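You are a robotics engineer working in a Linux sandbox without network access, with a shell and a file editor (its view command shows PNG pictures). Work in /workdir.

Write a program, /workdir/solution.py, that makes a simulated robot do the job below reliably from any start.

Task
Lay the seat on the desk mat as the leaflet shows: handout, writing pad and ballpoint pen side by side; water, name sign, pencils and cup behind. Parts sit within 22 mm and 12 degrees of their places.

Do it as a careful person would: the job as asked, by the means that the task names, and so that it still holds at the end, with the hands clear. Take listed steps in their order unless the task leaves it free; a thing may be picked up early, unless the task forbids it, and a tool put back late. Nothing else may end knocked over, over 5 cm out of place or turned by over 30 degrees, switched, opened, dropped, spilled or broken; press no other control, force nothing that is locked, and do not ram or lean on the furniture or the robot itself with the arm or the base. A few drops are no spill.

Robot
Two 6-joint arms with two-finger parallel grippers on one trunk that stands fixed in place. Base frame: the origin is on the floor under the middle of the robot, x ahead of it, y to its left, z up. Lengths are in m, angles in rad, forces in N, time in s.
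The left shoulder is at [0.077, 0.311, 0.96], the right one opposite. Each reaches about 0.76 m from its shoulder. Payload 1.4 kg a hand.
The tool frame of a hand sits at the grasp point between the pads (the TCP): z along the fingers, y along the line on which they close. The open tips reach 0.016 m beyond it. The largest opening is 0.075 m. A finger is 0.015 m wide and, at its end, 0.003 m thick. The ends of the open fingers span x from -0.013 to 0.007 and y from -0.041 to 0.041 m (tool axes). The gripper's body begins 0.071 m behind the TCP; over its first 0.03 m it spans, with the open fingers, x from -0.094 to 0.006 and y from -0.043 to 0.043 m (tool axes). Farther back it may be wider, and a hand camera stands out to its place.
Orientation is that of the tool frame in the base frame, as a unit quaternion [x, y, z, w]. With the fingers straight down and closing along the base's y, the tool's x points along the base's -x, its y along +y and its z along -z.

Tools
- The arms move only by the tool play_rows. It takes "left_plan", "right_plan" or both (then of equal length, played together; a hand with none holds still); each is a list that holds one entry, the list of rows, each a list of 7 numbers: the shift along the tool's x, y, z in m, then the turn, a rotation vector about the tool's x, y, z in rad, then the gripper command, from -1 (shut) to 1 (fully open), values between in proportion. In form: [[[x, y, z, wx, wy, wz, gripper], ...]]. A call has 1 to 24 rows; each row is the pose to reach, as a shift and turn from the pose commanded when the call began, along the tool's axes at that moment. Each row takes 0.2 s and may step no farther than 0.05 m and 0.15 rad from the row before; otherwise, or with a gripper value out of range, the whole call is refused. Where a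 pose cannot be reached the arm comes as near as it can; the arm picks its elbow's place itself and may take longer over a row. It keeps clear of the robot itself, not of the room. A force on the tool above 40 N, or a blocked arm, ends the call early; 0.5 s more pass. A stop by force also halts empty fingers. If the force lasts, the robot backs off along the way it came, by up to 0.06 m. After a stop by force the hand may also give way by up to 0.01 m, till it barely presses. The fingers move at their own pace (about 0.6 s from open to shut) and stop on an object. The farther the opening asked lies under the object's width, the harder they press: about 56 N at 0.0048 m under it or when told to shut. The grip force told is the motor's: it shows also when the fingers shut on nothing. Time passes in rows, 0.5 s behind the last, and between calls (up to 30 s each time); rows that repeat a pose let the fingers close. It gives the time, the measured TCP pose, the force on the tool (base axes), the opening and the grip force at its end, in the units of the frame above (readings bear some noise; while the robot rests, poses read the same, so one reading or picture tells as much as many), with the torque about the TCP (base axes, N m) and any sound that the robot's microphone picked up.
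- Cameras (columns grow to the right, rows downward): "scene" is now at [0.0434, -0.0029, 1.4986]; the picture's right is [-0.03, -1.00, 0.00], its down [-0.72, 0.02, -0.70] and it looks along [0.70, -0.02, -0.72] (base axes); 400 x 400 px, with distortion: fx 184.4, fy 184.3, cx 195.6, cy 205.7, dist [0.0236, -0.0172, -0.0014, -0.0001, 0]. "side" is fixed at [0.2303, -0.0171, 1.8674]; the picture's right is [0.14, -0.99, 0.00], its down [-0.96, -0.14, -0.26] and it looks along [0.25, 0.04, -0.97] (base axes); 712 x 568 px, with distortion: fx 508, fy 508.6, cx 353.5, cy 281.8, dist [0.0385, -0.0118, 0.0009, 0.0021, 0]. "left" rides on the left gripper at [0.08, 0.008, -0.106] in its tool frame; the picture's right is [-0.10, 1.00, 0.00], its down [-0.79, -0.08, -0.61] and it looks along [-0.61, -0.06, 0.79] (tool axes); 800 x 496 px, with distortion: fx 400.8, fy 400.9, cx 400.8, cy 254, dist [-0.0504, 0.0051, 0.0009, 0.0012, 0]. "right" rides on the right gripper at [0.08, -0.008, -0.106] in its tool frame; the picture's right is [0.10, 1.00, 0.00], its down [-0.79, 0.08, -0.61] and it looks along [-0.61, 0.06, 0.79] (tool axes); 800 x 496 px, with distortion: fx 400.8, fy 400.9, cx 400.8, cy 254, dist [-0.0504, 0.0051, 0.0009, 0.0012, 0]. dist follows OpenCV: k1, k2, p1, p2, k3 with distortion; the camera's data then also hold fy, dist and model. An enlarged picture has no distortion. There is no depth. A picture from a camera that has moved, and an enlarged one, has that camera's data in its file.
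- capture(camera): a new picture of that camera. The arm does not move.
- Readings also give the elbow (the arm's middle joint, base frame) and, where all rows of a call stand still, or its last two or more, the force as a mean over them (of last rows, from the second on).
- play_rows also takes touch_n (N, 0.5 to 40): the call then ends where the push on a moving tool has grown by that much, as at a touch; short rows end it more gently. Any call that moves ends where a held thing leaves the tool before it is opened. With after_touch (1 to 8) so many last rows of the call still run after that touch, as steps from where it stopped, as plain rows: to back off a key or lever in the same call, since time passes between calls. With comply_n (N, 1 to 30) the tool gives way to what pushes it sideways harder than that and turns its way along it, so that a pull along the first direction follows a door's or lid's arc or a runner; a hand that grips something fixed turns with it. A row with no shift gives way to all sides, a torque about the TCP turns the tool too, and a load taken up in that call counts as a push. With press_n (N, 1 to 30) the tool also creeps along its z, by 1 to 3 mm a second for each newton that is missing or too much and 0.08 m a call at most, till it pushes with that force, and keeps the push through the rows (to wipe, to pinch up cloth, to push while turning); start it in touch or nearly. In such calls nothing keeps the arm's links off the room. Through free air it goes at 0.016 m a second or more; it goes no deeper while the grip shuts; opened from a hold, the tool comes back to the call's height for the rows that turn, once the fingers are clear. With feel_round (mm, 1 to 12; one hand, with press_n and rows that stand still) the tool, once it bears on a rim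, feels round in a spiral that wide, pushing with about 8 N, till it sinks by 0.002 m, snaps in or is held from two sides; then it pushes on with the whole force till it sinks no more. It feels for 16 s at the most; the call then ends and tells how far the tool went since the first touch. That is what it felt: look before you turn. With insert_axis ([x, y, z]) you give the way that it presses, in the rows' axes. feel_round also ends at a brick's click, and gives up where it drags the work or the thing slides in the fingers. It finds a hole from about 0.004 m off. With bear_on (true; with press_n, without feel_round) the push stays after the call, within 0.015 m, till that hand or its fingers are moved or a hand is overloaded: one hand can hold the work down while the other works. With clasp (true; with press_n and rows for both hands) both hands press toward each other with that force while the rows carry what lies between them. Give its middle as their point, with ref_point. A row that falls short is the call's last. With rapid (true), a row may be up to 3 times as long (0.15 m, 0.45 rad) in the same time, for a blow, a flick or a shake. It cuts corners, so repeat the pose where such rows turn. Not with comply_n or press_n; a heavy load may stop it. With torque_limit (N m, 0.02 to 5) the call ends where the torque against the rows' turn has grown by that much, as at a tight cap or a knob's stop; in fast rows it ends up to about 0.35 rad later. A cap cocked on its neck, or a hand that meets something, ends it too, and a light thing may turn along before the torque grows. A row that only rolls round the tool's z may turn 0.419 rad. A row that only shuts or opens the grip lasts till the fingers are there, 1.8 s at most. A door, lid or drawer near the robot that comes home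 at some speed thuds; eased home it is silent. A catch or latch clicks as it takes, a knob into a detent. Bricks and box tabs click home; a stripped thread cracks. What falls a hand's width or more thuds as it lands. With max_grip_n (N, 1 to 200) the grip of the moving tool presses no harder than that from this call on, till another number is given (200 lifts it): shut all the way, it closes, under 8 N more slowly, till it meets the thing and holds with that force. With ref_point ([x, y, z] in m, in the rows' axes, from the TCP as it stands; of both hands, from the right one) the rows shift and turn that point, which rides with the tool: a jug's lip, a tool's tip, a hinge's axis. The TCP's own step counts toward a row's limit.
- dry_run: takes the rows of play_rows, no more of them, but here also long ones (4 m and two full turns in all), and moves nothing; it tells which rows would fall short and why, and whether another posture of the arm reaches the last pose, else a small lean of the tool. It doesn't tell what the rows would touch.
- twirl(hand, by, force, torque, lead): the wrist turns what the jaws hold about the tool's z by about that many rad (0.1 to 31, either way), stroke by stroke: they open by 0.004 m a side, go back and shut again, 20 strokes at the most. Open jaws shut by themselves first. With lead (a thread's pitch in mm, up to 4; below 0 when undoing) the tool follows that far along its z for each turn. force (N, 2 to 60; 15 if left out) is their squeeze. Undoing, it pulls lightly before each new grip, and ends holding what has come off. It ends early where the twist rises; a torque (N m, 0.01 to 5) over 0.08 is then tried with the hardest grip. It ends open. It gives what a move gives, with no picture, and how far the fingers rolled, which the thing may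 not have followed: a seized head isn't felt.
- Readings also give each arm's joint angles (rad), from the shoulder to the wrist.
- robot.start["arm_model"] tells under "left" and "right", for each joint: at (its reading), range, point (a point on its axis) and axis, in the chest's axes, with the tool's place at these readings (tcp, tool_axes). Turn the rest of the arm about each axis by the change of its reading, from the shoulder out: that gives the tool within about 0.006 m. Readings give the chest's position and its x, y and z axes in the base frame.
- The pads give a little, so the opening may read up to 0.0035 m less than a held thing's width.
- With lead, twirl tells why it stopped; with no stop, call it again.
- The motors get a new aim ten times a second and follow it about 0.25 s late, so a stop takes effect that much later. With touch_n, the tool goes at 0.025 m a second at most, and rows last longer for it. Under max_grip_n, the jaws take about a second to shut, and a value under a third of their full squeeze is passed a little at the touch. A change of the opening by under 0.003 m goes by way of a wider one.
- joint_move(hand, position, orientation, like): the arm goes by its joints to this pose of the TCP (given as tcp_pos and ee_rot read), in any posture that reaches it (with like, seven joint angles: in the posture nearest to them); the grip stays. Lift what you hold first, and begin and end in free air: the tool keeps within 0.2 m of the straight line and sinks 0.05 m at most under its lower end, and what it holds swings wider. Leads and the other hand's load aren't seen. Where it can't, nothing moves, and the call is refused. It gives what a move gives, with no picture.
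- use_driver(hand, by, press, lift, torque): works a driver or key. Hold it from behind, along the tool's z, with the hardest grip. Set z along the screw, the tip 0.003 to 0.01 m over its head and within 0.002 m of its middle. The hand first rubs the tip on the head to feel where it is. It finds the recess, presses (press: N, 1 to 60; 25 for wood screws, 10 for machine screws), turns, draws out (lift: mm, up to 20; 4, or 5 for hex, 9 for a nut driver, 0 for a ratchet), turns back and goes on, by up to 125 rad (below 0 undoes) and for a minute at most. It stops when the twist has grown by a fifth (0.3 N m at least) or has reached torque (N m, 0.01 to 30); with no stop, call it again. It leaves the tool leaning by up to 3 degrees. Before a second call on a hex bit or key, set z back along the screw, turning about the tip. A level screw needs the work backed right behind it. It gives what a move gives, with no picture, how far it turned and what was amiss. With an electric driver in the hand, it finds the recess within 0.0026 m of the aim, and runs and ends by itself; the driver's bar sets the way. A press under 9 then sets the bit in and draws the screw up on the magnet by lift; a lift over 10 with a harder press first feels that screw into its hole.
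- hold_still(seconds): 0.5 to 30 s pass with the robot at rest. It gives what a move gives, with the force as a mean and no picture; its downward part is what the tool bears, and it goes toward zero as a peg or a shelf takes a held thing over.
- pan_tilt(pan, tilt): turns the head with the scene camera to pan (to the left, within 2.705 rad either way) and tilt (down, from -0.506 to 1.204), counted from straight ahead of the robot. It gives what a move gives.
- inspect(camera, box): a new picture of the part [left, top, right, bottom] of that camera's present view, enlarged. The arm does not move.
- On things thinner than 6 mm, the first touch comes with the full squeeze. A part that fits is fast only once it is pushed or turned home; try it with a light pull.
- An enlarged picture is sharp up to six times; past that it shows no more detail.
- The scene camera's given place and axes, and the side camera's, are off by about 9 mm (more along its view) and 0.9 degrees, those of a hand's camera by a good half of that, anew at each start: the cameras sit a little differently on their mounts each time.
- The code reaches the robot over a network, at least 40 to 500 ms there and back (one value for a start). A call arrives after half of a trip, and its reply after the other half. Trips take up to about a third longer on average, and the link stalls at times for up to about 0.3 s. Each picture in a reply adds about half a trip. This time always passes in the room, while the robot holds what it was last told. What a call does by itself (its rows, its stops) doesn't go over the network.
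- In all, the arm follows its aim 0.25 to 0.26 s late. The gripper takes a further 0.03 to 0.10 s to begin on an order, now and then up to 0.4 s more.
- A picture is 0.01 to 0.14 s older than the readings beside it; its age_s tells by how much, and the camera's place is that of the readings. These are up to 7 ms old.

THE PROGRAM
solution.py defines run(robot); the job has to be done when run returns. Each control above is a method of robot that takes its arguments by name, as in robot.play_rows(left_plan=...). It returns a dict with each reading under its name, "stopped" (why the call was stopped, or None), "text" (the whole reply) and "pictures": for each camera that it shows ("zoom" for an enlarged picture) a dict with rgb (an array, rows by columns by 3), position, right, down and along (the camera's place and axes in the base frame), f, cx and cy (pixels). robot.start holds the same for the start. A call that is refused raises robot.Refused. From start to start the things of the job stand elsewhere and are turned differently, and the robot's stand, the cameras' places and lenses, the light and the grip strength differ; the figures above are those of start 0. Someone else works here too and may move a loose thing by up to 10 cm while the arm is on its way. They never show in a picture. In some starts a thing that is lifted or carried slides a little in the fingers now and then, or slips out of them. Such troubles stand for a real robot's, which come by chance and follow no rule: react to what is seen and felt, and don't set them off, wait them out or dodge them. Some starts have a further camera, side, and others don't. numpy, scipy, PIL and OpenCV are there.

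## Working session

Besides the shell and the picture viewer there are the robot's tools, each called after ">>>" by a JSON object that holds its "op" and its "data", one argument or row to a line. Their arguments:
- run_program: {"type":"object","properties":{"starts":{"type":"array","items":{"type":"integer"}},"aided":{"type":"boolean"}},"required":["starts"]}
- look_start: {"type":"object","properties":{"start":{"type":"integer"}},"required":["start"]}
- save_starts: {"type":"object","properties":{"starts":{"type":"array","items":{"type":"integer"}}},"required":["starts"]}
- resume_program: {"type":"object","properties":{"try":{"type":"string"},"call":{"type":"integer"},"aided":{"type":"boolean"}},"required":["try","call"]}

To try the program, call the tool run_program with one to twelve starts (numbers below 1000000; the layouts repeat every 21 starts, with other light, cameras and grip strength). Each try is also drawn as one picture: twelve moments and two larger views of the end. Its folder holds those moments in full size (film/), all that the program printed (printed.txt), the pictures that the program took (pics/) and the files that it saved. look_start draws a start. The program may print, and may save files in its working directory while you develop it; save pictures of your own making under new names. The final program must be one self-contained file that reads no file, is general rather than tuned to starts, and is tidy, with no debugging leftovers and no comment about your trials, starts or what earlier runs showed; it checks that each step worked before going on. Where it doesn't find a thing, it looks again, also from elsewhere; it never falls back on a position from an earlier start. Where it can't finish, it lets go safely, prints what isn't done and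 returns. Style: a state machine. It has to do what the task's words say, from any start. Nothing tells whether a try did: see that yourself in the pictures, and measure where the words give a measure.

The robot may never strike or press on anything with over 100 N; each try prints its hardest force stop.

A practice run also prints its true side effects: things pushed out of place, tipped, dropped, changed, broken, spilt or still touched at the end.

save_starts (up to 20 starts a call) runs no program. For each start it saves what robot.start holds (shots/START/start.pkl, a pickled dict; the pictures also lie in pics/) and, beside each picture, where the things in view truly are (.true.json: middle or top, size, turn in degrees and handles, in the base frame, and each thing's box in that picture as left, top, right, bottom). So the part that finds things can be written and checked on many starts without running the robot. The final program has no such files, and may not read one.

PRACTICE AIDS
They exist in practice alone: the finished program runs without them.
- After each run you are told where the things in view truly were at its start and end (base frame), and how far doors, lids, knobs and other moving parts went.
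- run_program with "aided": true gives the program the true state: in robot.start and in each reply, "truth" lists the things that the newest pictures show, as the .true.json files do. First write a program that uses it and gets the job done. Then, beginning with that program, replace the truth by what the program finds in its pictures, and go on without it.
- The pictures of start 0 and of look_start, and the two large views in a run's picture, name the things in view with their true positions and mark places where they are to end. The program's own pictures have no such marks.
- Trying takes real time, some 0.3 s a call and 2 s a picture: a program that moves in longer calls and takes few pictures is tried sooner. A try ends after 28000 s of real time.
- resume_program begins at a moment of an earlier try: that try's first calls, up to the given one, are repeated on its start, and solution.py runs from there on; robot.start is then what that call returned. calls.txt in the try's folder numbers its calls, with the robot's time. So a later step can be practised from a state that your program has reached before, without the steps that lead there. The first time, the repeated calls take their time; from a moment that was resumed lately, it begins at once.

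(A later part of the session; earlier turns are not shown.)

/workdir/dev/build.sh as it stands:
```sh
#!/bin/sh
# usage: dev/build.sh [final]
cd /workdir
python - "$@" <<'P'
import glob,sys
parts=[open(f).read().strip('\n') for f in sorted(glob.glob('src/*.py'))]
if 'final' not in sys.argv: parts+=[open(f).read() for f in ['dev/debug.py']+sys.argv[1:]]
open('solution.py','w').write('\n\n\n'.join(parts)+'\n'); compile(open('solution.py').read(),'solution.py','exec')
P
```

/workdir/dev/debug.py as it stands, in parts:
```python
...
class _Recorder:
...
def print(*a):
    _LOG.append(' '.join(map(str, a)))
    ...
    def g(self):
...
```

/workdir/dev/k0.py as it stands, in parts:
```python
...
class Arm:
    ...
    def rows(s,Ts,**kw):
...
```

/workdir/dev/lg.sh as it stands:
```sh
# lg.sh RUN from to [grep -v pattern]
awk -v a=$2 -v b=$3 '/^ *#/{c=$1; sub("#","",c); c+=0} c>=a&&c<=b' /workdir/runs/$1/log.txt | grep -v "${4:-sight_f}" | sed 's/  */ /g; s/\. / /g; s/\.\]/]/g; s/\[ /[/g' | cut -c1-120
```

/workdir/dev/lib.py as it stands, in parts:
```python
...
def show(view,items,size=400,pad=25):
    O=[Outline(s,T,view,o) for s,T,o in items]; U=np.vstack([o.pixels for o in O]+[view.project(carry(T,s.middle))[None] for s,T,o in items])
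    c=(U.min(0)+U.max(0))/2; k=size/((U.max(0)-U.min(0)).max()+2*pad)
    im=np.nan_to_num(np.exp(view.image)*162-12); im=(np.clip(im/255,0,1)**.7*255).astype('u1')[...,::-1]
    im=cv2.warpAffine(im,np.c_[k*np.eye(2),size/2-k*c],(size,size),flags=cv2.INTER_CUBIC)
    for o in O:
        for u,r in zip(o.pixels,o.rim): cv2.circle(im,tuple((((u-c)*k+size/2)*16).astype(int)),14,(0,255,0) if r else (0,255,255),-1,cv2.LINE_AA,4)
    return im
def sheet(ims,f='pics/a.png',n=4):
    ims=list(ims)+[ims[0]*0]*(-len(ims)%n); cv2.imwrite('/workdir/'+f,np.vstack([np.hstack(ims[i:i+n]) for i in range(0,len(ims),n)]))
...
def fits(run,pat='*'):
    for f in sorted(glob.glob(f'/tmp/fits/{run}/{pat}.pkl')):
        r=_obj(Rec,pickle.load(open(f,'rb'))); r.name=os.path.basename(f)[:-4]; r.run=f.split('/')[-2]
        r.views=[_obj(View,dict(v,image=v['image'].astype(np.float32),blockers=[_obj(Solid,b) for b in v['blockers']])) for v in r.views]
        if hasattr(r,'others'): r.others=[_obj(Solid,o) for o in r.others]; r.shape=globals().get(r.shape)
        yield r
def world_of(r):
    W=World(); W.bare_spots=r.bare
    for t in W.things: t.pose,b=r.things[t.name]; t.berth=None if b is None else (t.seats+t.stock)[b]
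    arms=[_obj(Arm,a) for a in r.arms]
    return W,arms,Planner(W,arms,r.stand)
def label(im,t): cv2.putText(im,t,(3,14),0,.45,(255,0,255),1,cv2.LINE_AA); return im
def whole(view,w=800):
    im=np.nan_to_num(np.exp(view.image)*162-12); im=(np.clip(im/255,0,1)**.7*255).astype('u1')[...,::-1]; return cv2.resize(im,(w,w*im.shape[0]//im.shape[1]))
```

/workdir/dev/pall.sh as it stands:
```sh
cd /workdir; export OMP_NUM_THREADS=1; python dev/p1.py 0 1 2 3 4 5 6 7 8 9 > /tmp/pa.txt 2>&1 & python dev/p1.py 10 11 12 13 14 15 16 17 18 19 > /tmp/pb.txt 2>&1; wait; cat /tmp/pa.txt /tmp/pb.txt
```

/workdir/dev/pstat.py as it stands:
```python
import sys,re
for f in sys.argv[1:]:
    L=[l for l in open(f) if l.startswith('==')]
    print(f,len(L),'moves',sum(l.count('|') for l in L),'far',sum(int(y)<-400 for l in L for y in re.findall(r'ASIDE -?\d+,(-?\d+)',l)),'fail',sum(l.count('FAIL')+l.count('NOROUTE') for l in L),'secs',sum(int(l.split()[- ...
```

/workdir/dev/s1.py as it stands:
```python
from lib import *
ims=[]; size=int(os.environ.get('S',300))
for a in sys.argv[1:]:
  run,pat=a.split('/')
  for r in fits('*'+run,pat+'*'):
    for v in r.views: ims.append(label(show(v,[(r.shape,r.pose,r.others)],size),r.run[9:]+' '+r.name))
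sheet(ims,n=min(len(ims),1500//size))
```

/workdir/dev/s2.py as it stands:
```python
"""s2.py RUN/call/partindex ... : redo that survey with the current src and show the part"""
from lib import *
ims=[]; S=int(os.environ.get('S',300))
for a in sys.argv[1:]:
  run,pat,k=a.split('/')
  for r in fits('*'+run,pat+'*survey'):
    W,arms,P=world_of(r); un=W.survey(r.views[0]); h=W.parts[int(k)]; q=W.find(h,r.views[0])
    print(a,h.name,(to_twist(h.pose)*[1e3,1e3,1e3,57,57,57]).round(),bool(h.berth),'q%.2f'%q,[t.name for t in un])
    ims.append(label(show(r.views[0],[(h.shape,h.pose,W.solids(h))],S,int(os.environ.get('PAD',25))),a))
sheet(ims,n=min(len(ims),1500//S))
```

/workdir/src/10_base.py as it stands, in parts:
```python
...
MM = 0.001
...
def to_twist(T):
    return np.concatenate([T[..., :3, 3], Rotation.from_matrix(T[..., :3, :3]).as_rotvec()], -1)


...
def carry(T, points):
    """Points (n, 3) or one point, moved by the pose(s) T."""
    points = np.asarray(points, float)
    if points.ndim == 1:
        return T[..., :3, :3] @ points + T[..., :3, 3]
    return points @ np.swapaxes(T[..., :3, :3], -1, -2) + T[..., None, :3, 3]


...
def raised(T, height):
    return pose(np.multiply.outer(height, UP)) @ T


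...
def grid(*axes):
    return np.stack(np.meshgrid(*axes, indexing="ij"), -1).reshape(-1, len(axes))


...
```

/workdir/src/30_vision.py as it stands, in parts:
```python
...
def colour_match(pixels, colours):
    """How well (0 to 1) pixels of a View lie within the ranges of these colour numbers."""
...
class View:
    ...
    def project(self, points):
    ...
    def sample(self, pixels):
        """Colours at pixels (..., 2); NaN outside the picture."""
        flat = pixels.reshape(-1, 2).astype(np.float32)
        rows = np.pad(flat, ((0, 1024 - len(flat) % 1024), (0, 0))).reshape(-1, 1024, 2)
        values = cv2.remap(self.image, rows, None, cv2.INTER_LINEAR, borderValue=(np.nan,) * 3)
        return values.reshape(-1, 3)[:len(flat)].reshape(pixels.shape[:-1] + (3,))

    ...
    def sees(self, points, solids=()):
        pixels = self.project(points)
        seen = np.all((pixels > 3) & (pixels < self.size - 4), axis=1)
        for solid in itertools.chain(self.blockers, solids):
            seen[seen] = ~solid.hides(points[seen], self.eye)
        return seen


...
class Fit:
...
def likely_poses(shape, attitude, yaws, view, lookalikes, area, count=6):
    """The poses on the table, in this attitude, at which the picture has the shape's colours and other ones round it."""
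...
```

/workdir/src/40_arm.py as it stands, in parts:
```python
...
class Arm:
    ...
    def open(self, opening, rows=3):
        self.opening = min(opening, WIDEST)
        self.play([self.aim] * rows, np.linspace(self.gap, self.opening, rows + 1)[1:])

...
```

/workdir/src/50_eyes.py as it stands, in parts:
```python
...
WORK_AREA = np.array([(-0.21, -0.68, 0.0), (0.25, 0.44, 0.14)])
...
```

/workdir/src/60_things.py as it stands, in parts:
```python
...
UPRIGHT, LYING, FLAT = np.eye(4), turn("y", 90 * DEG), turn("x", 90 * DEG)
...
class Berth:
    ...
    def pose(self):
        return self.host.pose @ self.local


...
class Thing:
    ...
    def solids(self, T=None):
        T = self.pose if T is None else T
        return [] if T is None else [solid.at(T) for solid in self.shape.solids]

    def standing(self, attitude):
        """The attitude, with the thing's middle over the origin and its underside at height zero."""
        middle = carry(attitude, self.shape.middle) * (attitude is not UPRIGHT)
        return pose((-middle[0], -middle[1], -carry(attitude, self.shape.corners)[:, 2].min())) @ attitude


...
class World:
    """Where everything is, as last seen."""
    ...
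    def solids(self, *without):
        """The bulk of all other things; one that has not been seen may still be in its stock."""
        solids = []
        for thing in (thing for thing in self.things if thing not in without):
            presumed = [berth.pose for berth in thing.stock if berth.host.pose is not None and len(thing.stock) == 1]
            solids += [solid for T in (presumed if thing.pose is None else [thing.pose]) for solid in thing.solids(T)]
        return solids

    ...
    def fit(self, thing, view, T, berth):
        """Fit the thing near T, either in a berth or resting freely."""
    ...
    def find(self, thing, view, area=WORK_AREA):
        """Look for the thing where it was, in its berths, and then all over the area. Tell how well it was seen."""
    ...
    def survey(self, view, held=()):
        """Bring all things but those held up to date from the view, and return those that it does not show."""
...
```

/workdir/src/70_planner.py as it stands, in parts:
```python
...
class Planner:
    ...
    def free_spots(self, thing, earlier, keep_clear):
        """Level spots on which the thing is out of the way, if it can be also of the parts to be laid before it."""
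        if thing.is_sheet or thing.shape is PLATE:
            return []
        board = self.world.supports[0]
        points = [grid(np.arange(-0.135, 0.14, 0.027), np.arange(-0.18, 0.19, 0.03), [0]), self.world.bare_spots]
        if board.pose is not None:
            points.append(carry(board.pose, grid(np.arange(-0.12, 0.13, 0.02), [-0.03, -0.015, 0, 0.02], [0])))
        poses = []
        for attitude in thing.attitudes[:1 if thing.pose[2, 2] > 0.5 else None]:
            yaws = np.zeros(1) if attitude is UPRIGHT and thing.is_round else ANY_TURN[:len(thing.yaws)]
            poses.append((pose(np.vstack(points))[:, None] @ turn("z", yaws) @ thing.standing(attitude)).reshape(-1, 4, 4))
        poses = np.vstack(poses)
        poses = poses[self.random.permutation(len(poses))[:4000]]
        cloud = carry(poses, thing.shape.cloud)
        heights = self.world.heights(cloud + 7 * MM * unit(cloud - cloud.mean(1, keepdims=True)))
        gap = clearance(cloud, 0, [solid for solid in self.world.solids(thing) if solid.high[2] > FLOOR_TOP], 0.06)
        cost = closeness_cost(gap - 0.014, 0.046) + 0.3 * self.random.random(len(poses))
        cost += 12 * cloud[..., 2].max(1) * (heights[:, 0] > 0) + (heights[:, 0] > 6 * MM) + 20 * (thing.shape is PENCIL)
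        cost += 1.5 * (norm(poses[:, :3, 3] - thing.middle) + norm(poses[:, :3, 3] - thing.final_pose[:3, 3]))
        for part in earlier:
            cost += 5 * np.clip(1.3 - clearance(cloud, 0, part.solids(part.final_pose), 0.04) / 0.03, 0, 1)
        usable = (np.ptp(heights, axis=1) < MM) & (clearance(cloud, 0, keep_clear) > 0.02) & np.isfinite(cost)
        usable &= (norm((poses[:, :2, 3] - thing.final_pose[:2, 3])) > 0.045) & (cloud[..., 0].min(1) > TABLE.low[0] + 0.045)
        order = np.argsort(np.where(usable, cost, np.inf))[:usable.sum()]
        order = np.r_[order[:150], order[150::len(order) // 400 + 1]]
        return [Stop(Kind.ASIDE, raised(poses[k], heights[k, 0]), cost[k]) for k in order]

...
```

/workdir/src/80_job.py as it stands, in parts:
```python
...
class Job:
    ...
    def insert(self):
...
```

```bash
cd /workdir && sed -i 's/cost += 1.5 \* (norm(poses/cost += 2.5 * (norm(poses/' src/70_planner.py && sh dev/pall.sh > /tmp/pe.txt 2>&1; python dev/pstat.py /tmp/pe.txt; python - <<'E'
import re
for l in open('/tmp/pe.txt'):
    print(l.split('[')[0],' '.join(x.strip().replace('ASIDE ','') for x in l.split(']')[1].split('|') if 'ASIDE' in x))
E
```

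```text
/tmp/pe.txt 20 moves 305 far 25 fail 0 secs 250
== 0  foot:L 52,286 block:R -140,-540 holder:L -71,330 bottle:R 108,-120
== 1  block:L -60,309 holder:R 10,-510 bottle:R 0,-30 cup:L -81,120
== 2  foot:R 40,-510 holder:R -50,-600 pen:L -89,1 plate:R ASIDE
== 3  foot:L -7,290 cup:L 0,90 cup:R 40,-510 holder:L -27,-60
== 4  pen:L -95,72 holder:L 27,-60
== 5  foot:R 40,-510 block:R 135,-150 cup:L 0,120 cup:R -20,-510 holder:L 0,-30
== 6  foot:L 61,321 bottle:R -50,-510 block:R 135,-120 holder:R 40,-600 cup:L -27,120 holder:R 10,-510
== 7  holder:R -80,-540 bottle:R 73,-512
== 8  foot:L 47,288 holder:R 40,-540 bottle:R 108,-150 block:R -80,-510
== 9  holder:R 40,-510 pen:L -125,60 block:R -140,-510
== 10  holder:R 10,-570
== 11  holder:R -110,-510 block:R 108,-180
== 12  holder:R 40,-570
== 13  foot:L 91,302 holder:L 27,-60
== 14  holder:R 10,-540 bottle:R 108,-90 cup:L 0,120 bottle:R -100,290 cup:L -27,-60 cup:R -110,-600
== 15  foot:L 135,120 bottle:R -20,-540 block:R 135,-120
== 16  foot:L 92,300 bottle:R 108,-150 holder:L 0,-30
== 17  foot:L 57,279 holder:L 27,-90
== 18  foot:L 98,290 bottle:R 10,-510 holder:R -110,-540
== 19  foot:L 18,297 holder:R -110,-540 cup:L -54,120
```

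```bash
cd /workdir && sed -i 's/cost += 2.5 \* (norm(poses/cost += 2 * (norm(poses/' src/70_planner.py && sh dev/build.sh && cat > dev/w1.py <<'E'
"""w1.py RUN/call ... : whole survey view at or after that call, with the believed middles"""
from lib import *
ims=[]; Wd=int(os.environ.get('W',750))
for a in sys.argv[1:]:
    run,c=a.split('/'); f=[f for f in sorted(glob.glob(f'/tmp/fits/*{run}/*survey.pkl')) if int(os.path.basename(f)[:4])>=int(c)][0]
    r=next(fits('*'+run,os.path.basename(f)[:-4])); v=r.views[0]; U=v.project(grid(*WORK_AREA.T)); lo=np.maximum(U.min(0),0).astype(int); hi=np.minimum(U.max(0),v.size).astype(int)
    im=whole(v,v.size[0])[lo[1]:hi[1],lo[0]:hi[0]]; ims.append(label(cv2.resize(im,(Wd,Wd*4//10),interpolation=cv2.INTER_AREA),run+' '+r.name))
sheet(ims,n=min(len(ims),1500//Wd))
E
python dev/w1.py 106/290 108/210 115/270 110/250 113/300 113/800 114/462 114/1000
```

```text
(no output)
```

View /workdir/pics/a.png

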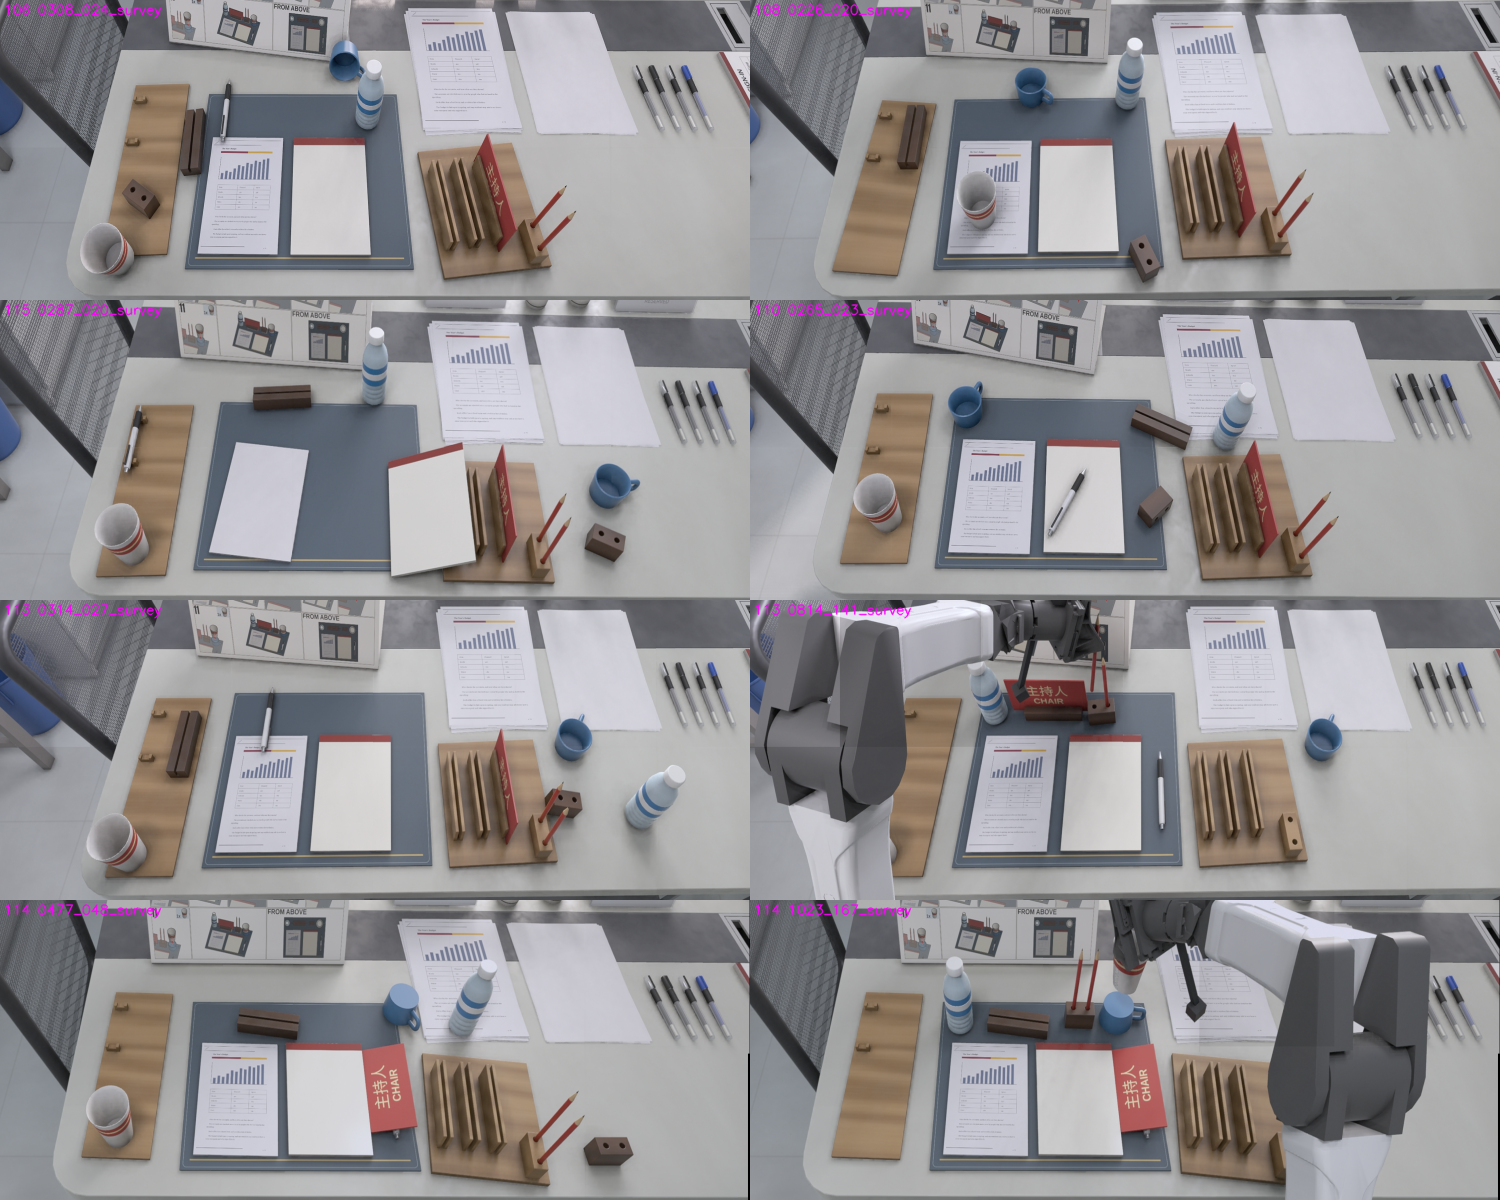

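```bash
cd /workdir && cat dev/g2.py; python dev/g2.py 017_start115 pen | head -14;  python dev/g2.py 017_start106 pen | head -14; python dev/g2.py 017_start113 pen | tail -3; S=250 PAD=40 python dev/s2.py 115/0287/2 106/0308/2 108/0226/2 113/0314/2 110/0265/2 110/0265/6; ls runs/017_start113 runs/017_start113/film
```

```text
from lib import *
for r in fits(sys.argv[1],'*survey'):
    print(r.name,*[f"{n[:8]} {None if r.things[n][0] is None else (to_twist(r.things[n][0])*[1e3,1e3,1e3,57,57,57]).round(0).astype(int)} {r.things[n][1]}" for n in sys.argv[2:]])
0022_001_survey pen None None
0092_004_survey pen [ 123  436    6 -126    1  126] None
0119_006_survey pen [ 123  436    6 -126    1  126] None
0147_010_survey pen [ 123  436    6 -126    1  126] None
0172_012_survey pen [ 130  436    6 -126    1  126] None
0195_014_survey pen [ 123  436    6 -126    1  126] None
0217_016_survey pen [ 123  436    6 -126    1  126] None
0243_018_survey pen [ 123  436    6 -126    1  126] None
0259_019_survey pen [ 123  436    6 -126    1  126] None
0287_020_survey pen [ 123  436    6 -126    1  126] None
0306_022_survey pen [ 123  436    6 -126    1  126] None
0331_024_survey pen [ 123  436    6 -126    1  126] None
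0350_026_survey pen [ 123  436    6 -126    1  126] None
0375_028_survey pen [ 129  436    6 -126    1  126] None
0024_001_survey pen None None
0098_004_survey pen [ 29 353  19  -2  90   2] 0
0127_006_survey pen [ 29 353  19  -2  90   2] 0
0157_010_survey pen [ 29 353  19  -2  90   2] 0
0183_012_survey pen [ 29 353  19  -2  90   2] 0
0202_013_survey pen [ 29 353  19  -2  90   2] 0
0232_017_survey pen [ 29 353  19  -2  90   2] 0
0259_019_survey pen [ 29 353  19  -2  90   2] 0
0280_022_survey pen [ 29 353  19  -2  90   2] 0
0308_024_survey pen [16 27  9 -1 90  1] None
0343_026_survey pen [-118  -67   15  -81   60   81] None
0371_028_survey pen [-213  424    6   -5   89    5] None
0417_030_survey pen [-207 -454    6  -69   69   69] None
0463_032_survey pen [ 239  -44    6 -123    3  128] None
0814_141_survey pen [-107 -174    9    0   90    0] None
0843_148_survey pen [-107 -174    9    0   90    0] None
0914_179_survey pen [-69 436   6  -1  90   1] None
115/0287/2 pen [ 123.  436.    6. -126.    1.  126.] False q0.66 ['pad']
106/0308/2 pen [16. 27.  9. -1. 90.  1.] False q0.53 ['pen', 'cup holder']
108/0226/2 pen [ 127.  437.    6. -126.    1.  126.] False q0.69 []
113/0314/2 pen [ 32. 126.  14.  -0.  92.   0.] False q0.91 []
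110/0265/2 pen [-117.    1.   15.   22.   88.  -22.] False q0.74 []
110/0265/6 pencil block [ -68. -194.    3.    0.   -0.  125.] False q0.62 []
runs/017_start113:
calls.txt
film
film.png
log.txt
pics
printed.txt
record.pkl
solution.py

runs/017_start113/film:
00_0s.png
01_45s.png
02_86s.png
03_132s.png
04_197s.png
05_280s.png
06_430s.png
07_590s.png
08_771s.png
09_903s.png
10_1057s.png
11_1183s.png
```

View /workdir/pics/a.png

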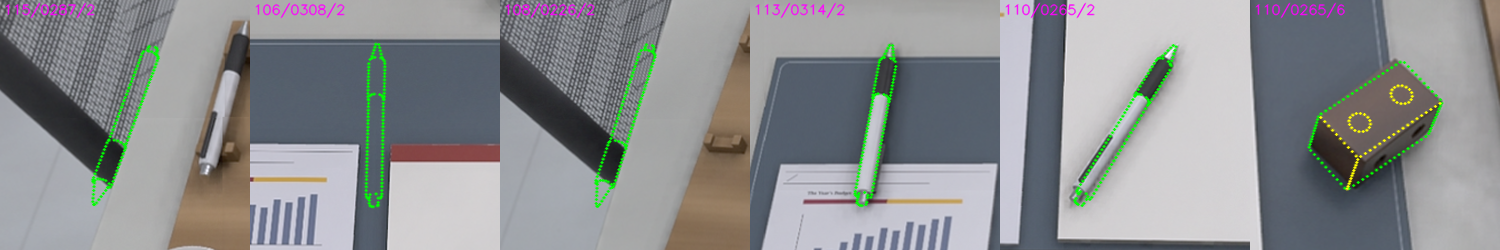

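```bash
cd /workdir && ls /tmp/fits | wc -l && du -sh /tmp/fits && df -h /tmp /workdir | tail -2; cat > dev/q1.py <<'E'
"""first survey of every replayed run with the current src: fit of each thing"""
from lib import *
ims=[]; K=int(os.environ.get('K',2)); rows=[]
for d in sorted(glob.glob('/tmp/fits/*')):
  for r in fits(os.path.basename(d),'*_001_survey'):
    W=World(); v=r.views[0]; un=W.survey(v); F=[W.fit(t,v,t.pose,t.berth) if t.pose is not None else Fit(None) for t in W.things]; f=F[2+K]; t=W.parts[K]
    rows.append([x.quality for x in F])
    if f.quality<float(os.environ.get('Q',.7)) or un or (t.stock and not t.berth):
        print(r.run,'e%.2f c%.2f s%.2f'%(f.edges,f.colour,f.seen),bool(t.berth),[u.name for u in un]); T=t.stock[0].pose if t.stock and not t.berth else t.pose
        if t.stock and not t.berth: f=W.fit(t,v,T,t.stock[0]); T=f.pose; print('   in berth e%.2f c%.2f s%.2f'%(f.edges,f.colour,f.seen))
        ims.append(label(show(v,[(t.shape,T,W.solids(t))],250,15),r.run))
R=np.array(rows); print(len(R)); print([t.name[:6] for t in W.things]); print(np.percentile(R,[0,10,50],axis=0))
if ims: sheet(ims[:12],n=min(6,len(ims)))
E
time python dev/q1.py
```

```text
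30
13G	/tmp/fits
/dev/vda        252G   19G   64G  23% /
/dev/vda        252G   19G   64G  23% /
015_start68 e0.93 c0.88 s1.00 True ['bottle']
015_start71 e0.68 c0.89 s0.94 True []
017_start115 e0.70 c0.90 s1.00 False []
   in berth e0.66 c0.30 s1.00
017_start120 e0.91 c0.86 s1.00 True ['name plate']
28
['servin', 'paper ', 'handou', 'pad', 'pen', 'sign f', 'name p', 'bottle', 'pencil', 'first ', 'second', 'cup ho', 'cup']
[[0.69 0.77 0.85 0.67 0.64 0.86 0.   0.   0.56 0.91 0.88 0.7  0.67]
 [0.89 0.78 0.85 0.7  0.81 0.88 0.75 0.79 0.72 0.95 0.94 0.75 0.69]
 [0.96 0.8  0.88 0.74 0.87 0.93 0.88 0.87 0.89 0.96 0.95 0.8  0.74]]
real	5m8.391s
user	9m31.831s
sys	0m9.249s
```

View /workdir/pics/a.png

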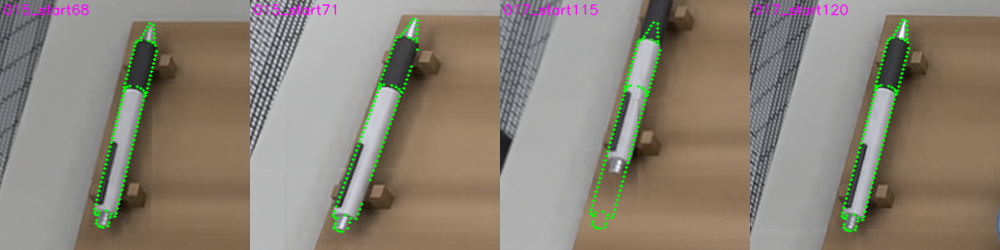

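```bash
cd /workdir && cat > /tmp/a.py <<'E'
import sys; sys.path.insert(0,'/workdir/dev')
from lib import *
ims=[]
for r in fits('017_start115','*_001_survey'):
    W=World(); v=r.views[0]; b=W.things[0]
    for T in likely_poses(b.shape,raised(b.standing(UPRIGHT),2*MM),b.yaws,v,[],WORK_AREA):
        f=W.fit(b,v,T,None); print((to_twist(T)*[1e3,1e3,1e3,57,57,57]).round(),(to_twist(f.pose)*[1e3,1e3,1e3,57,57,57]).round(),'e%.2f c%.2f s%.2f'%(f.edges,f.colour,f.seen))
    W.survey(v); ims.append(show(v,[(b.shape,b.pose,W.solids(b))],400,25)); print(b.pose[:3,3])
for run,k in (('015_start68',5),('017_start120',4)):
  for r in fits(run,'*_001_survey'):
    W=World(); v=r.views[0]; W.survey(v); ims.append(show(v,[(t.shape,t.pose,W.solids(t)) for t in W.things[1:4]],400,55))
sheet(ims,n=3)
E
python /tmp/a.py
```

```text
[-42. 304.   2.   0.   0.  10.] [-52. 320.  -0.  -0.   0.   1.] e0.75 c0.66 s0.99
[ 30. 304.   2.   0.   0.  10.] [ 30. 322.  -0.  -0.  -0.   1.] e0.64 c0.67 s1.00
[ 66. 328.   2.   0.   0.   5.] [ 67. 323.  -0.  -0.  -0.   1.] e0.60 c0.63 s0.86
[ -6. 304.   2.   0.   0.  20.] [ -6. 286.  -0.   0.   0.  15.] e0.31 c0.64 s0.98
[ 78. 316.   2.   0.   0. -25.] [103. 291.   0.   0.  -0. -19.] e0.24 c0.54 s0.86
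[ 90. 304.   2.   0.   0.  20.] [ 87. 314.  -0.  -0.  -0.  13.] e0.21 c0.60 s1.00
[-0.05  0.32 -0.  ]
```

View /workdir/pics/a.png

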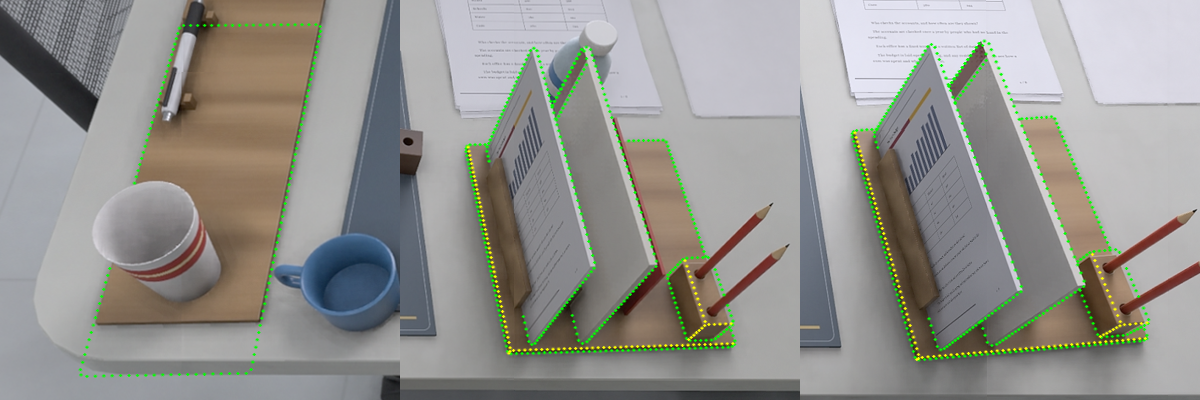

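```bash
cd /workdir && cat > dev/q2.py <<'E'
"""cache the first survey view of every run, with the poses believed afterwards"""
from lib import *
os.makedirs('/tmp/first',exist_ok=True)
def firsts():
    for d in sorted(glob.glob('/tmp/fits/*')):
        fs=sorted(glob.glob(d+'/*survey.pkl'))
        if len(fs)>1:
            a,b=(next(fits(os.path.basename(d),os.path.basename(f)[:-4])) for f in fs[:2]); yield a.run,a.views[0],world_of(b)[0]
if __name__=='__main__':
  for run,v,W in firsts():
    o=run[4:]
    for t in W.things[:2]:
        s=t.shape; k=np.flatnonzero(s.spot_normal[:,2]>.9); k=k[v.sees(carry(t.pose,s.spot[k]),W.solids(t))]
        p=v.sample(v.project(carry(t.pose,s.spot[k]))); c=np.c_[p.mean(1),p[:,0]-p[:,1],p[:,2]-p[:,1]]
        o+=' | '+' '.join('%.2f:%.2f'%tuple(x) for x in np.nanpercentile(c,[15,85],axis=0).T)+' m%.2f'%np.mean(colour_match(p,s.key)>.7)
    print(o)
E
python dev/q2.py
```

```text
start10 | -0.78:-0.51 0.22:0.25 -0.31:-0.26 m0.98 | -1.02:-0.12 0.17:0.22 -0.23:-0.11 m0.83
start9 | -0.73:-0.41 0.21:0.24 -0.30:-0.26 m0.99 | -0.93:-0.24 0.19:0.24 -0.26:-0.16 m0.92
start42 | -0.63:-0.41 0.22:0.25 -0.31:-0.27 m0.97 | -0.97:-0.26 0.18:0.23 -0.25:-0.14 m0.93
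start44 | -0.64:-0.42 0.22:0.25 -0.29:-0.26 m0.98 | -0.92:-0.17 0.17:0.22 -0.23:-0.12 m0.84
start45 | -0.75:-0.44 0.22:0.25 -0.30:-0.26 m0.99 | -0.98:-0.19 0.18:0.22 -0.24:-0.13 m0.89
start51 | -0.79:-0.48 0.23:0.26 -0.31:-0.27 m0.99 | -1.05:-0.33 0.20:0.24 -0.27:-0.16 m0.92
start52 | -0.67:-0.38 0.21:0.24 -0.29:-0.24 m0.98 | -0.91:-0.20 0.18:0.21 -0.23:-0.14 m0.92
start56 | -0.85:-0.45 0.21:0.24 -0.29:-0.24 m0.98 | -0.93:-0.23 0.20:0.24 -0.26:-0.17 m0.91
start63 | -0.60:-0.39 0.22:0.25 -0.30:-0.27 m0.98 | -0.94:-0.31 0.18:0.23 -0.24:-0.13 m0.88
start64 | -0.64:-0.41 0.22:0.25 -0.30:-0.27 m0.99 | -1.03:-0.25 0.18:0.23 -0.26:-0.15 m0.93
start65 | -0.68:-0.46 0.23:0.25 -0.30:-0.27 m0.98 | -0.97:-0.15 0.18:0.23 -0.25:-0.13 m0.89
start66 | -0.71:-0.40 0.22:0.25 -0.30:-0.26 m0.98 | -1.00:-0.30 0.19:0.23 -0.26:-0.14 m0.88
start68 | -0.83:-0.55 0.22:0.25 -0.31:-0.26 m0.99 | -1.09:-0.34 0.19:0.23 -0.27:-0.16 m0.94
start69 | -0.71:-0.40 0.22:0.25 -0.29:-0.25 m0.98 | -1.03:-0.33 0.20:0.25 -0.28:-0.17 m0.92
start71 | -0.68:-0.38 0.22:0.25 -0.30:-0.27 m0.99 | -0.85:-0.18 0.18:0.22 -0.22:-0.14 m0.93
start73 | -0.74:-0.45 0.21:0.24 -0.31:-0.26 m0.98 | -0.91:-0.30 0.19:0.23 -0.25:-0.17 m0.95
start100 | -0.71:-0.41 0.22:0.25 -0.30:-0.26 m0.98 | -0.99:-0.32 0.20:0.24 -0.27:-0.17 m0.92
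start102 | -0.73:-0.46 0.22:0.25 -0.31:-0.27 m0.99 | -0.94:-0.32 0.19:0.23 -0.24:-0.15 m0.94
start96 | -0.71:-0.38 0.23:0.26 -0.31:-0.26 m0.99 | -0.92:-0.22 0.21:0.25 -0.25:-0.17 m0.95
start98 | -0.87:-0.47 0.21:0.24 -0.31:-0.25 m0.97 | -1.02:-0.22 0.18:0.22 -0.27:-0.15 m0.91
start105 | -0.58:-0.37 0.23:0.25 -0.31:-0.27 m0.98 | -0.94:-0.31 0.19:0.23 -0.25:-0.15 m0.92
start106 | -0.63:-0.38 0.23:0.25 -0.30:-0.26 m1.00 | -1.02:-0.33 0.21:0.25 -0.27:-0.18 m0.95
start108 | -0.77:-0.47 0.22:0.24 -0.30:-0.26 m0.98 | -1.00:-0.21 0.18:0.23 -0.24:-0.13 m0.89
start110 | -0.72:-0.42 0.21:0.25 -0.29:-0.25 m0.98 | -1.01:-0.38 0.20:0.23 -0.26:-0.17 m0.92
start113 | -0.71:-0.40 0.23:0.26 -0.30:-0.26 m0.98 | -0.94:-0.29 0.19:0.23 -0.24:-0.16 m0.95
start114 | -0.76:-0.47 0.22:0.25 -0.31:-0.27 m0.99 | -0.94:-0.28 0.19:0.23 -0.27:-0.18 m0.93
start115 | -0.67:-0.36 0.00:0.25 -0.30:-0.01 m0.80 | -0.97:-0.22 0.18:0.22 -0.23:-0.12 m0.88
start120 | -0.81:-0.54 0.22:0.25 -0.30:-0.25 m0.98 | -1.18:-0.20 0.20:0.24 -0.28:-0.17 m0.92
```

```bash
cd /workdir && cat > dev/s3.py <<'E'
"""s3.py RUN/call/partindex : the candidates of a search all over the table"""
from lib import *
ims=[]; S=int(os.environ.get('S',200))
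for a in sys.argv[1:]:
  run,pat,k=a.split('/')
  for r in fits('*'+run,pat+'*survey'):
    W,arms,P=world_of(r); v=r.views[0]; t=W.parts[int(k)]; W.survey(v,[t]); t.pose=t.berth=None; fit=W.fit; got=[]
    def f(*x):
        F=fit(*x); got.append((F,x[2])); return F
    W.fit=f; import lib; lib.SURE=2; W.find(t,v); lib.SURE=.68
    for F,T in sorted(got,key=lambda g:-g[0].quality)[:int(os.environ.get('N',7))]:
        ims.append(label(show(v,[(t.shape,F.pose,W.solids(t))],S,15),'e%.2f c%.2f s%.2f q%.2f'%(F.edges,F.colour,F.seen,F.quality)))
sheet(ims,n=min(len(ims),1500//S))
E
python dev/s3.py 106/0308/2 108/0226/2
```

```text
(no output)
```

View /workdir/pics/a.png

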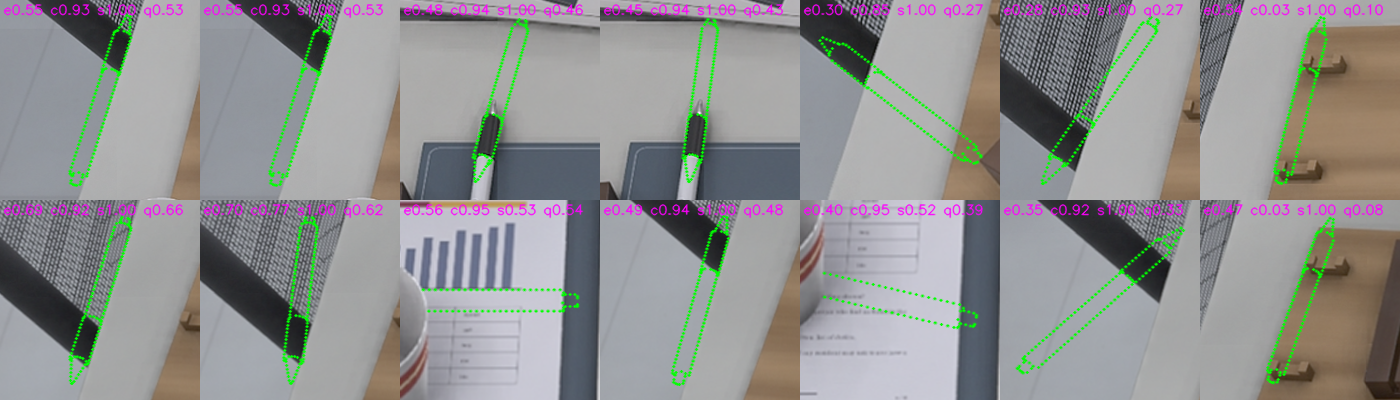

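```bash
cd /workdir && sh dev/lg.sh 017_start113 372 470 | cut -c1-150 | head -50; sh dev/lg.sh 017_start113 690 920 | cut -c1-150 | awk 'NR<40 || /^#|: /' | head -80
```

```text
 #373 sight PLATE 89/54/58 -4 -4 0 0 0 0
#378 t473 carry gap 2.5
 #380 fit_held PLATE 100/88/89 -1 0 -1 0 0 0
 #380 fit_held PLATE 100/88/89 -2 0 -1 0 0 0
#380 t478 hand_over 
#380 t478 pick name plate left h-91t30>h-90t30 PLACE [-81 -107 152]>[117 55 11]
 #383 sight PLATE 96/77/86 0 2 0 0 0 0
#391 t501 carry gap 2.3
#392 t504 insert 
 #396 sight FOOT 90/91/84 3 2 0 0 0 0
 #396 sight FOOT 99/77/80 0 0 0 0 0 0
 #396 fit_held PLATE 80/86/91 1 0 3 0 0 0
 #396 fit_held PLATE 85/85/92 1 -3 3 0 0 0
 lag enter -1.6 0.1 2.9
 lag enter -1.6 -0.4 6.0
 lag enter 0.4 -0.6 3.2
 lag enter -0.6 -1.0 5.9
 lag enter -1.9 -0.5 2.1
 lag enter -2.1 0.3 5.7
 #409 sight FOOT 78/84/69 2 1 0 0 0 0
 #409 sight FOOT 99/84/68 1 0 0 0 0 0
 #409 fit_held PLATE 98/85/91 1 1 0 1 -1 0
 #409 fit_held PLATE 97/85/91 -2 -2 -1 0 1 -1
 lag enter -1.1 -0.8 2.1
 lag enter -1.3 -0.9 5.4
 lag enter -0.4 -1.5 2.6
 lag enter -0.7 -1.9 5.4
 lag enter 0.3 -2.5 3.1
 lag enter -0.8 -1.9 5.6
 #422 sight FOOT 89/85/87 3 2 0 0 0 0
 #422 sight FOOT 99/87/63 1 -1 0 0 0 0
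 #422 fit_held PLATE 95/85/90 0 0 -1 1 0 0
 #422 fit_held PLATE 94/86/90 -1 -3 -2 -1 1 0
 lag enter -1.6 -2.2 2.7
 lag enter -1.7 -1.0 5.8
 lag enter -0.0 -0.9 3.0
 lag enter -0.6 -2.2 6.5
 lag enter -0.4 -1.8 2.6
 lag enter -0.5 -2.2 6.1
 #435 sight FOOT 92/83/59 3 2 0 0 0 0
 #435 sight FOOT 100/87/79 2 -1 0 0 0 0
 #435 fit_held PLATE 89/86/90 0 -1 -1 -1 0 0
 #435 fit_held PLATE 81/83/90 1 0 0 1 0 -1
 lag enter 0.1 -1.0 3.7
 lag enter -1.6 -0.9 3.0
 lag enter -2.3 -1.7 6.6
 lag enter -1.0 -1.6 3.1
 lag enter -1.4 -1.7 7.1
 #447 sight FOOT 88/87/89 3 2 0 0 0 0
 #447 sight FOOT 99/87/63 3 -1 0 0 0 0
 #695 sight BLOCK 0/0/0 0 0 0 0 0 0
 #695 sight BLOCK 99/89/98 0 0 0 0 0 0
 #695 sight BLOCK 100/83/98 0 3 0 0 0 0
 #695 sight BLOCK 99/91/95 1 0 0 0 0 1
 #695 fit_held PENCIL 100/94/45 -2 0 1 0 -1 0
 #695 fit_held PENCIL 100/94/45 -2 0 1 0 -2 0
 #704 sight BLOCK 0/0/0 0 -3 0 0 0 0
 #704 sight BLOCK 99/88/97 0 0 0 0 0 0
 #704 sight BLOCK 98/90/93 0 0 0 0 0 1
 #704 sight BLOCK 92/81/96 0 3 0 0 0 0
 #704 fit_held PENCIL 100/90/45 -1 0 0 0 0 0
 #704 fit_held PENCIL 100/90/45 -1 0 0 0 0 0
 lag enter -0.3 0.6 2.2
 lag enter 0.3 0.5 2.2
#723 t932 choose off [1 1 -0] True
#723 t932 pick second pencil left h-73t55>h-60t55 PLACE [-145 -410 8]>[120 -59 9]
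 #727 sight PENCIL 100/92/75 -1 2 0 0 0 0
#732 t954 carry gap 6.5
#733 t958 insert 
 #743 sight BLOCK 0/0/0 0 0 0 0 0 0
 #743 sight BLOCK 99/90/94 0 0 0 0 0 0
 #743 sight BLOCK 92/79/94 1 4 0 0 0 0
 #743 sight BLOCK 100/89/88 0 0 0 0 0 0
 #743 fit_held PENCIL 95/82/55 0 2 -2 0 0 -1
 #743 fit_held PENCIL 100/94/54 -5 2 -5 0 0 0
 #752 sight BLOCK 86/76/12 -3 -1 0 0 0 0
 #752 sight BLOCK 97/89/92 0 0 0 0 0 0
 #752 sight BLOCK 99/87/89 0 0 0 0 0 0
 #752 sight BLOCK 97/80/92 1 3 0 0 0 0
 #752 fit_held PENCIL 99/77/55 1 0 2 1 1 -1
 #752 fit_held PENCIL 99/92/46 -10 0 -6 0 0 0
 #761 sight BLOCK 85/86/8 -3 -2 0 0 0 0
 #761 sight BLOCK 0/0/0 0 0 0 0 0 0
 #761 sight BLOCK 94/78/95 0 2 0 0 0 0
 #761 sight BLOCK 98/85/89 -1 0 0 0 0 0
 #761 fit_held PENCIL 94/89/50 0 1 0 0 3 1
 #761 fit_held PENCIL 95/92/46 -2 1 -1 0 3 1
 lag enter 7.9 -8.8 18.8
 lag enter 7.4 -9.3 18.3
INSERT: the second pencil does not go into the pencil block
#794 t1046 recover 
#814 t1061 redirect 
#814 t1061 carry gap 6.5
#815 t1073 insert 
INSERT: the second pencil has turned in the fingers
#825 t1084 recover 
#843 t1094 redirect 
#843 t1094 carry gap 6.5
#844 t1102 insert 
INSERT: the left arm cannot go straight there
#896 t1161 recover 
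#914 t1172 redirect 
#914 t1172 give_up 
GIVE_UP: the left arm cannot go straight there
Not done: pen, pencil block, second pencil, cup holder, cup.
```

```bash
cd /workdir && ls /tmp/fits/017_start113 | grep -E '^0(396|409|422|743|752|761).*held' | tr '\n' ' '; S=370 python dev/s1.py '113/0409*fit_held' '113/0422*fit_held'; cp pics/a.png pics/b.png;  S=250 python dev/s1.py '113/0743*fit_held' '113/0752*fit_held' '113/0761*fit_held'
```

```text
0396_042_fit_held_PLATE.pkl 0396_043_fit_held_PLATE.pkl 0409_046_fit_held_PLATE.pkl 0409_047_fit_held_PLATE.pkl 0422_050_fit_held_PLATE.pkl 0422_051_fit_held_PLATE.pkl 0743_115_fit_held_PENCIL.pkl 0743_116_fit_held_PENCIL.pkl 0752_121_fit_held_PENCIL.pkl 0752_122_fit_held_PENCIL.pkl 0761_127_fit_held_PENCIL.pkl 0761_128_fit_held_PENCIL.pkl 
```

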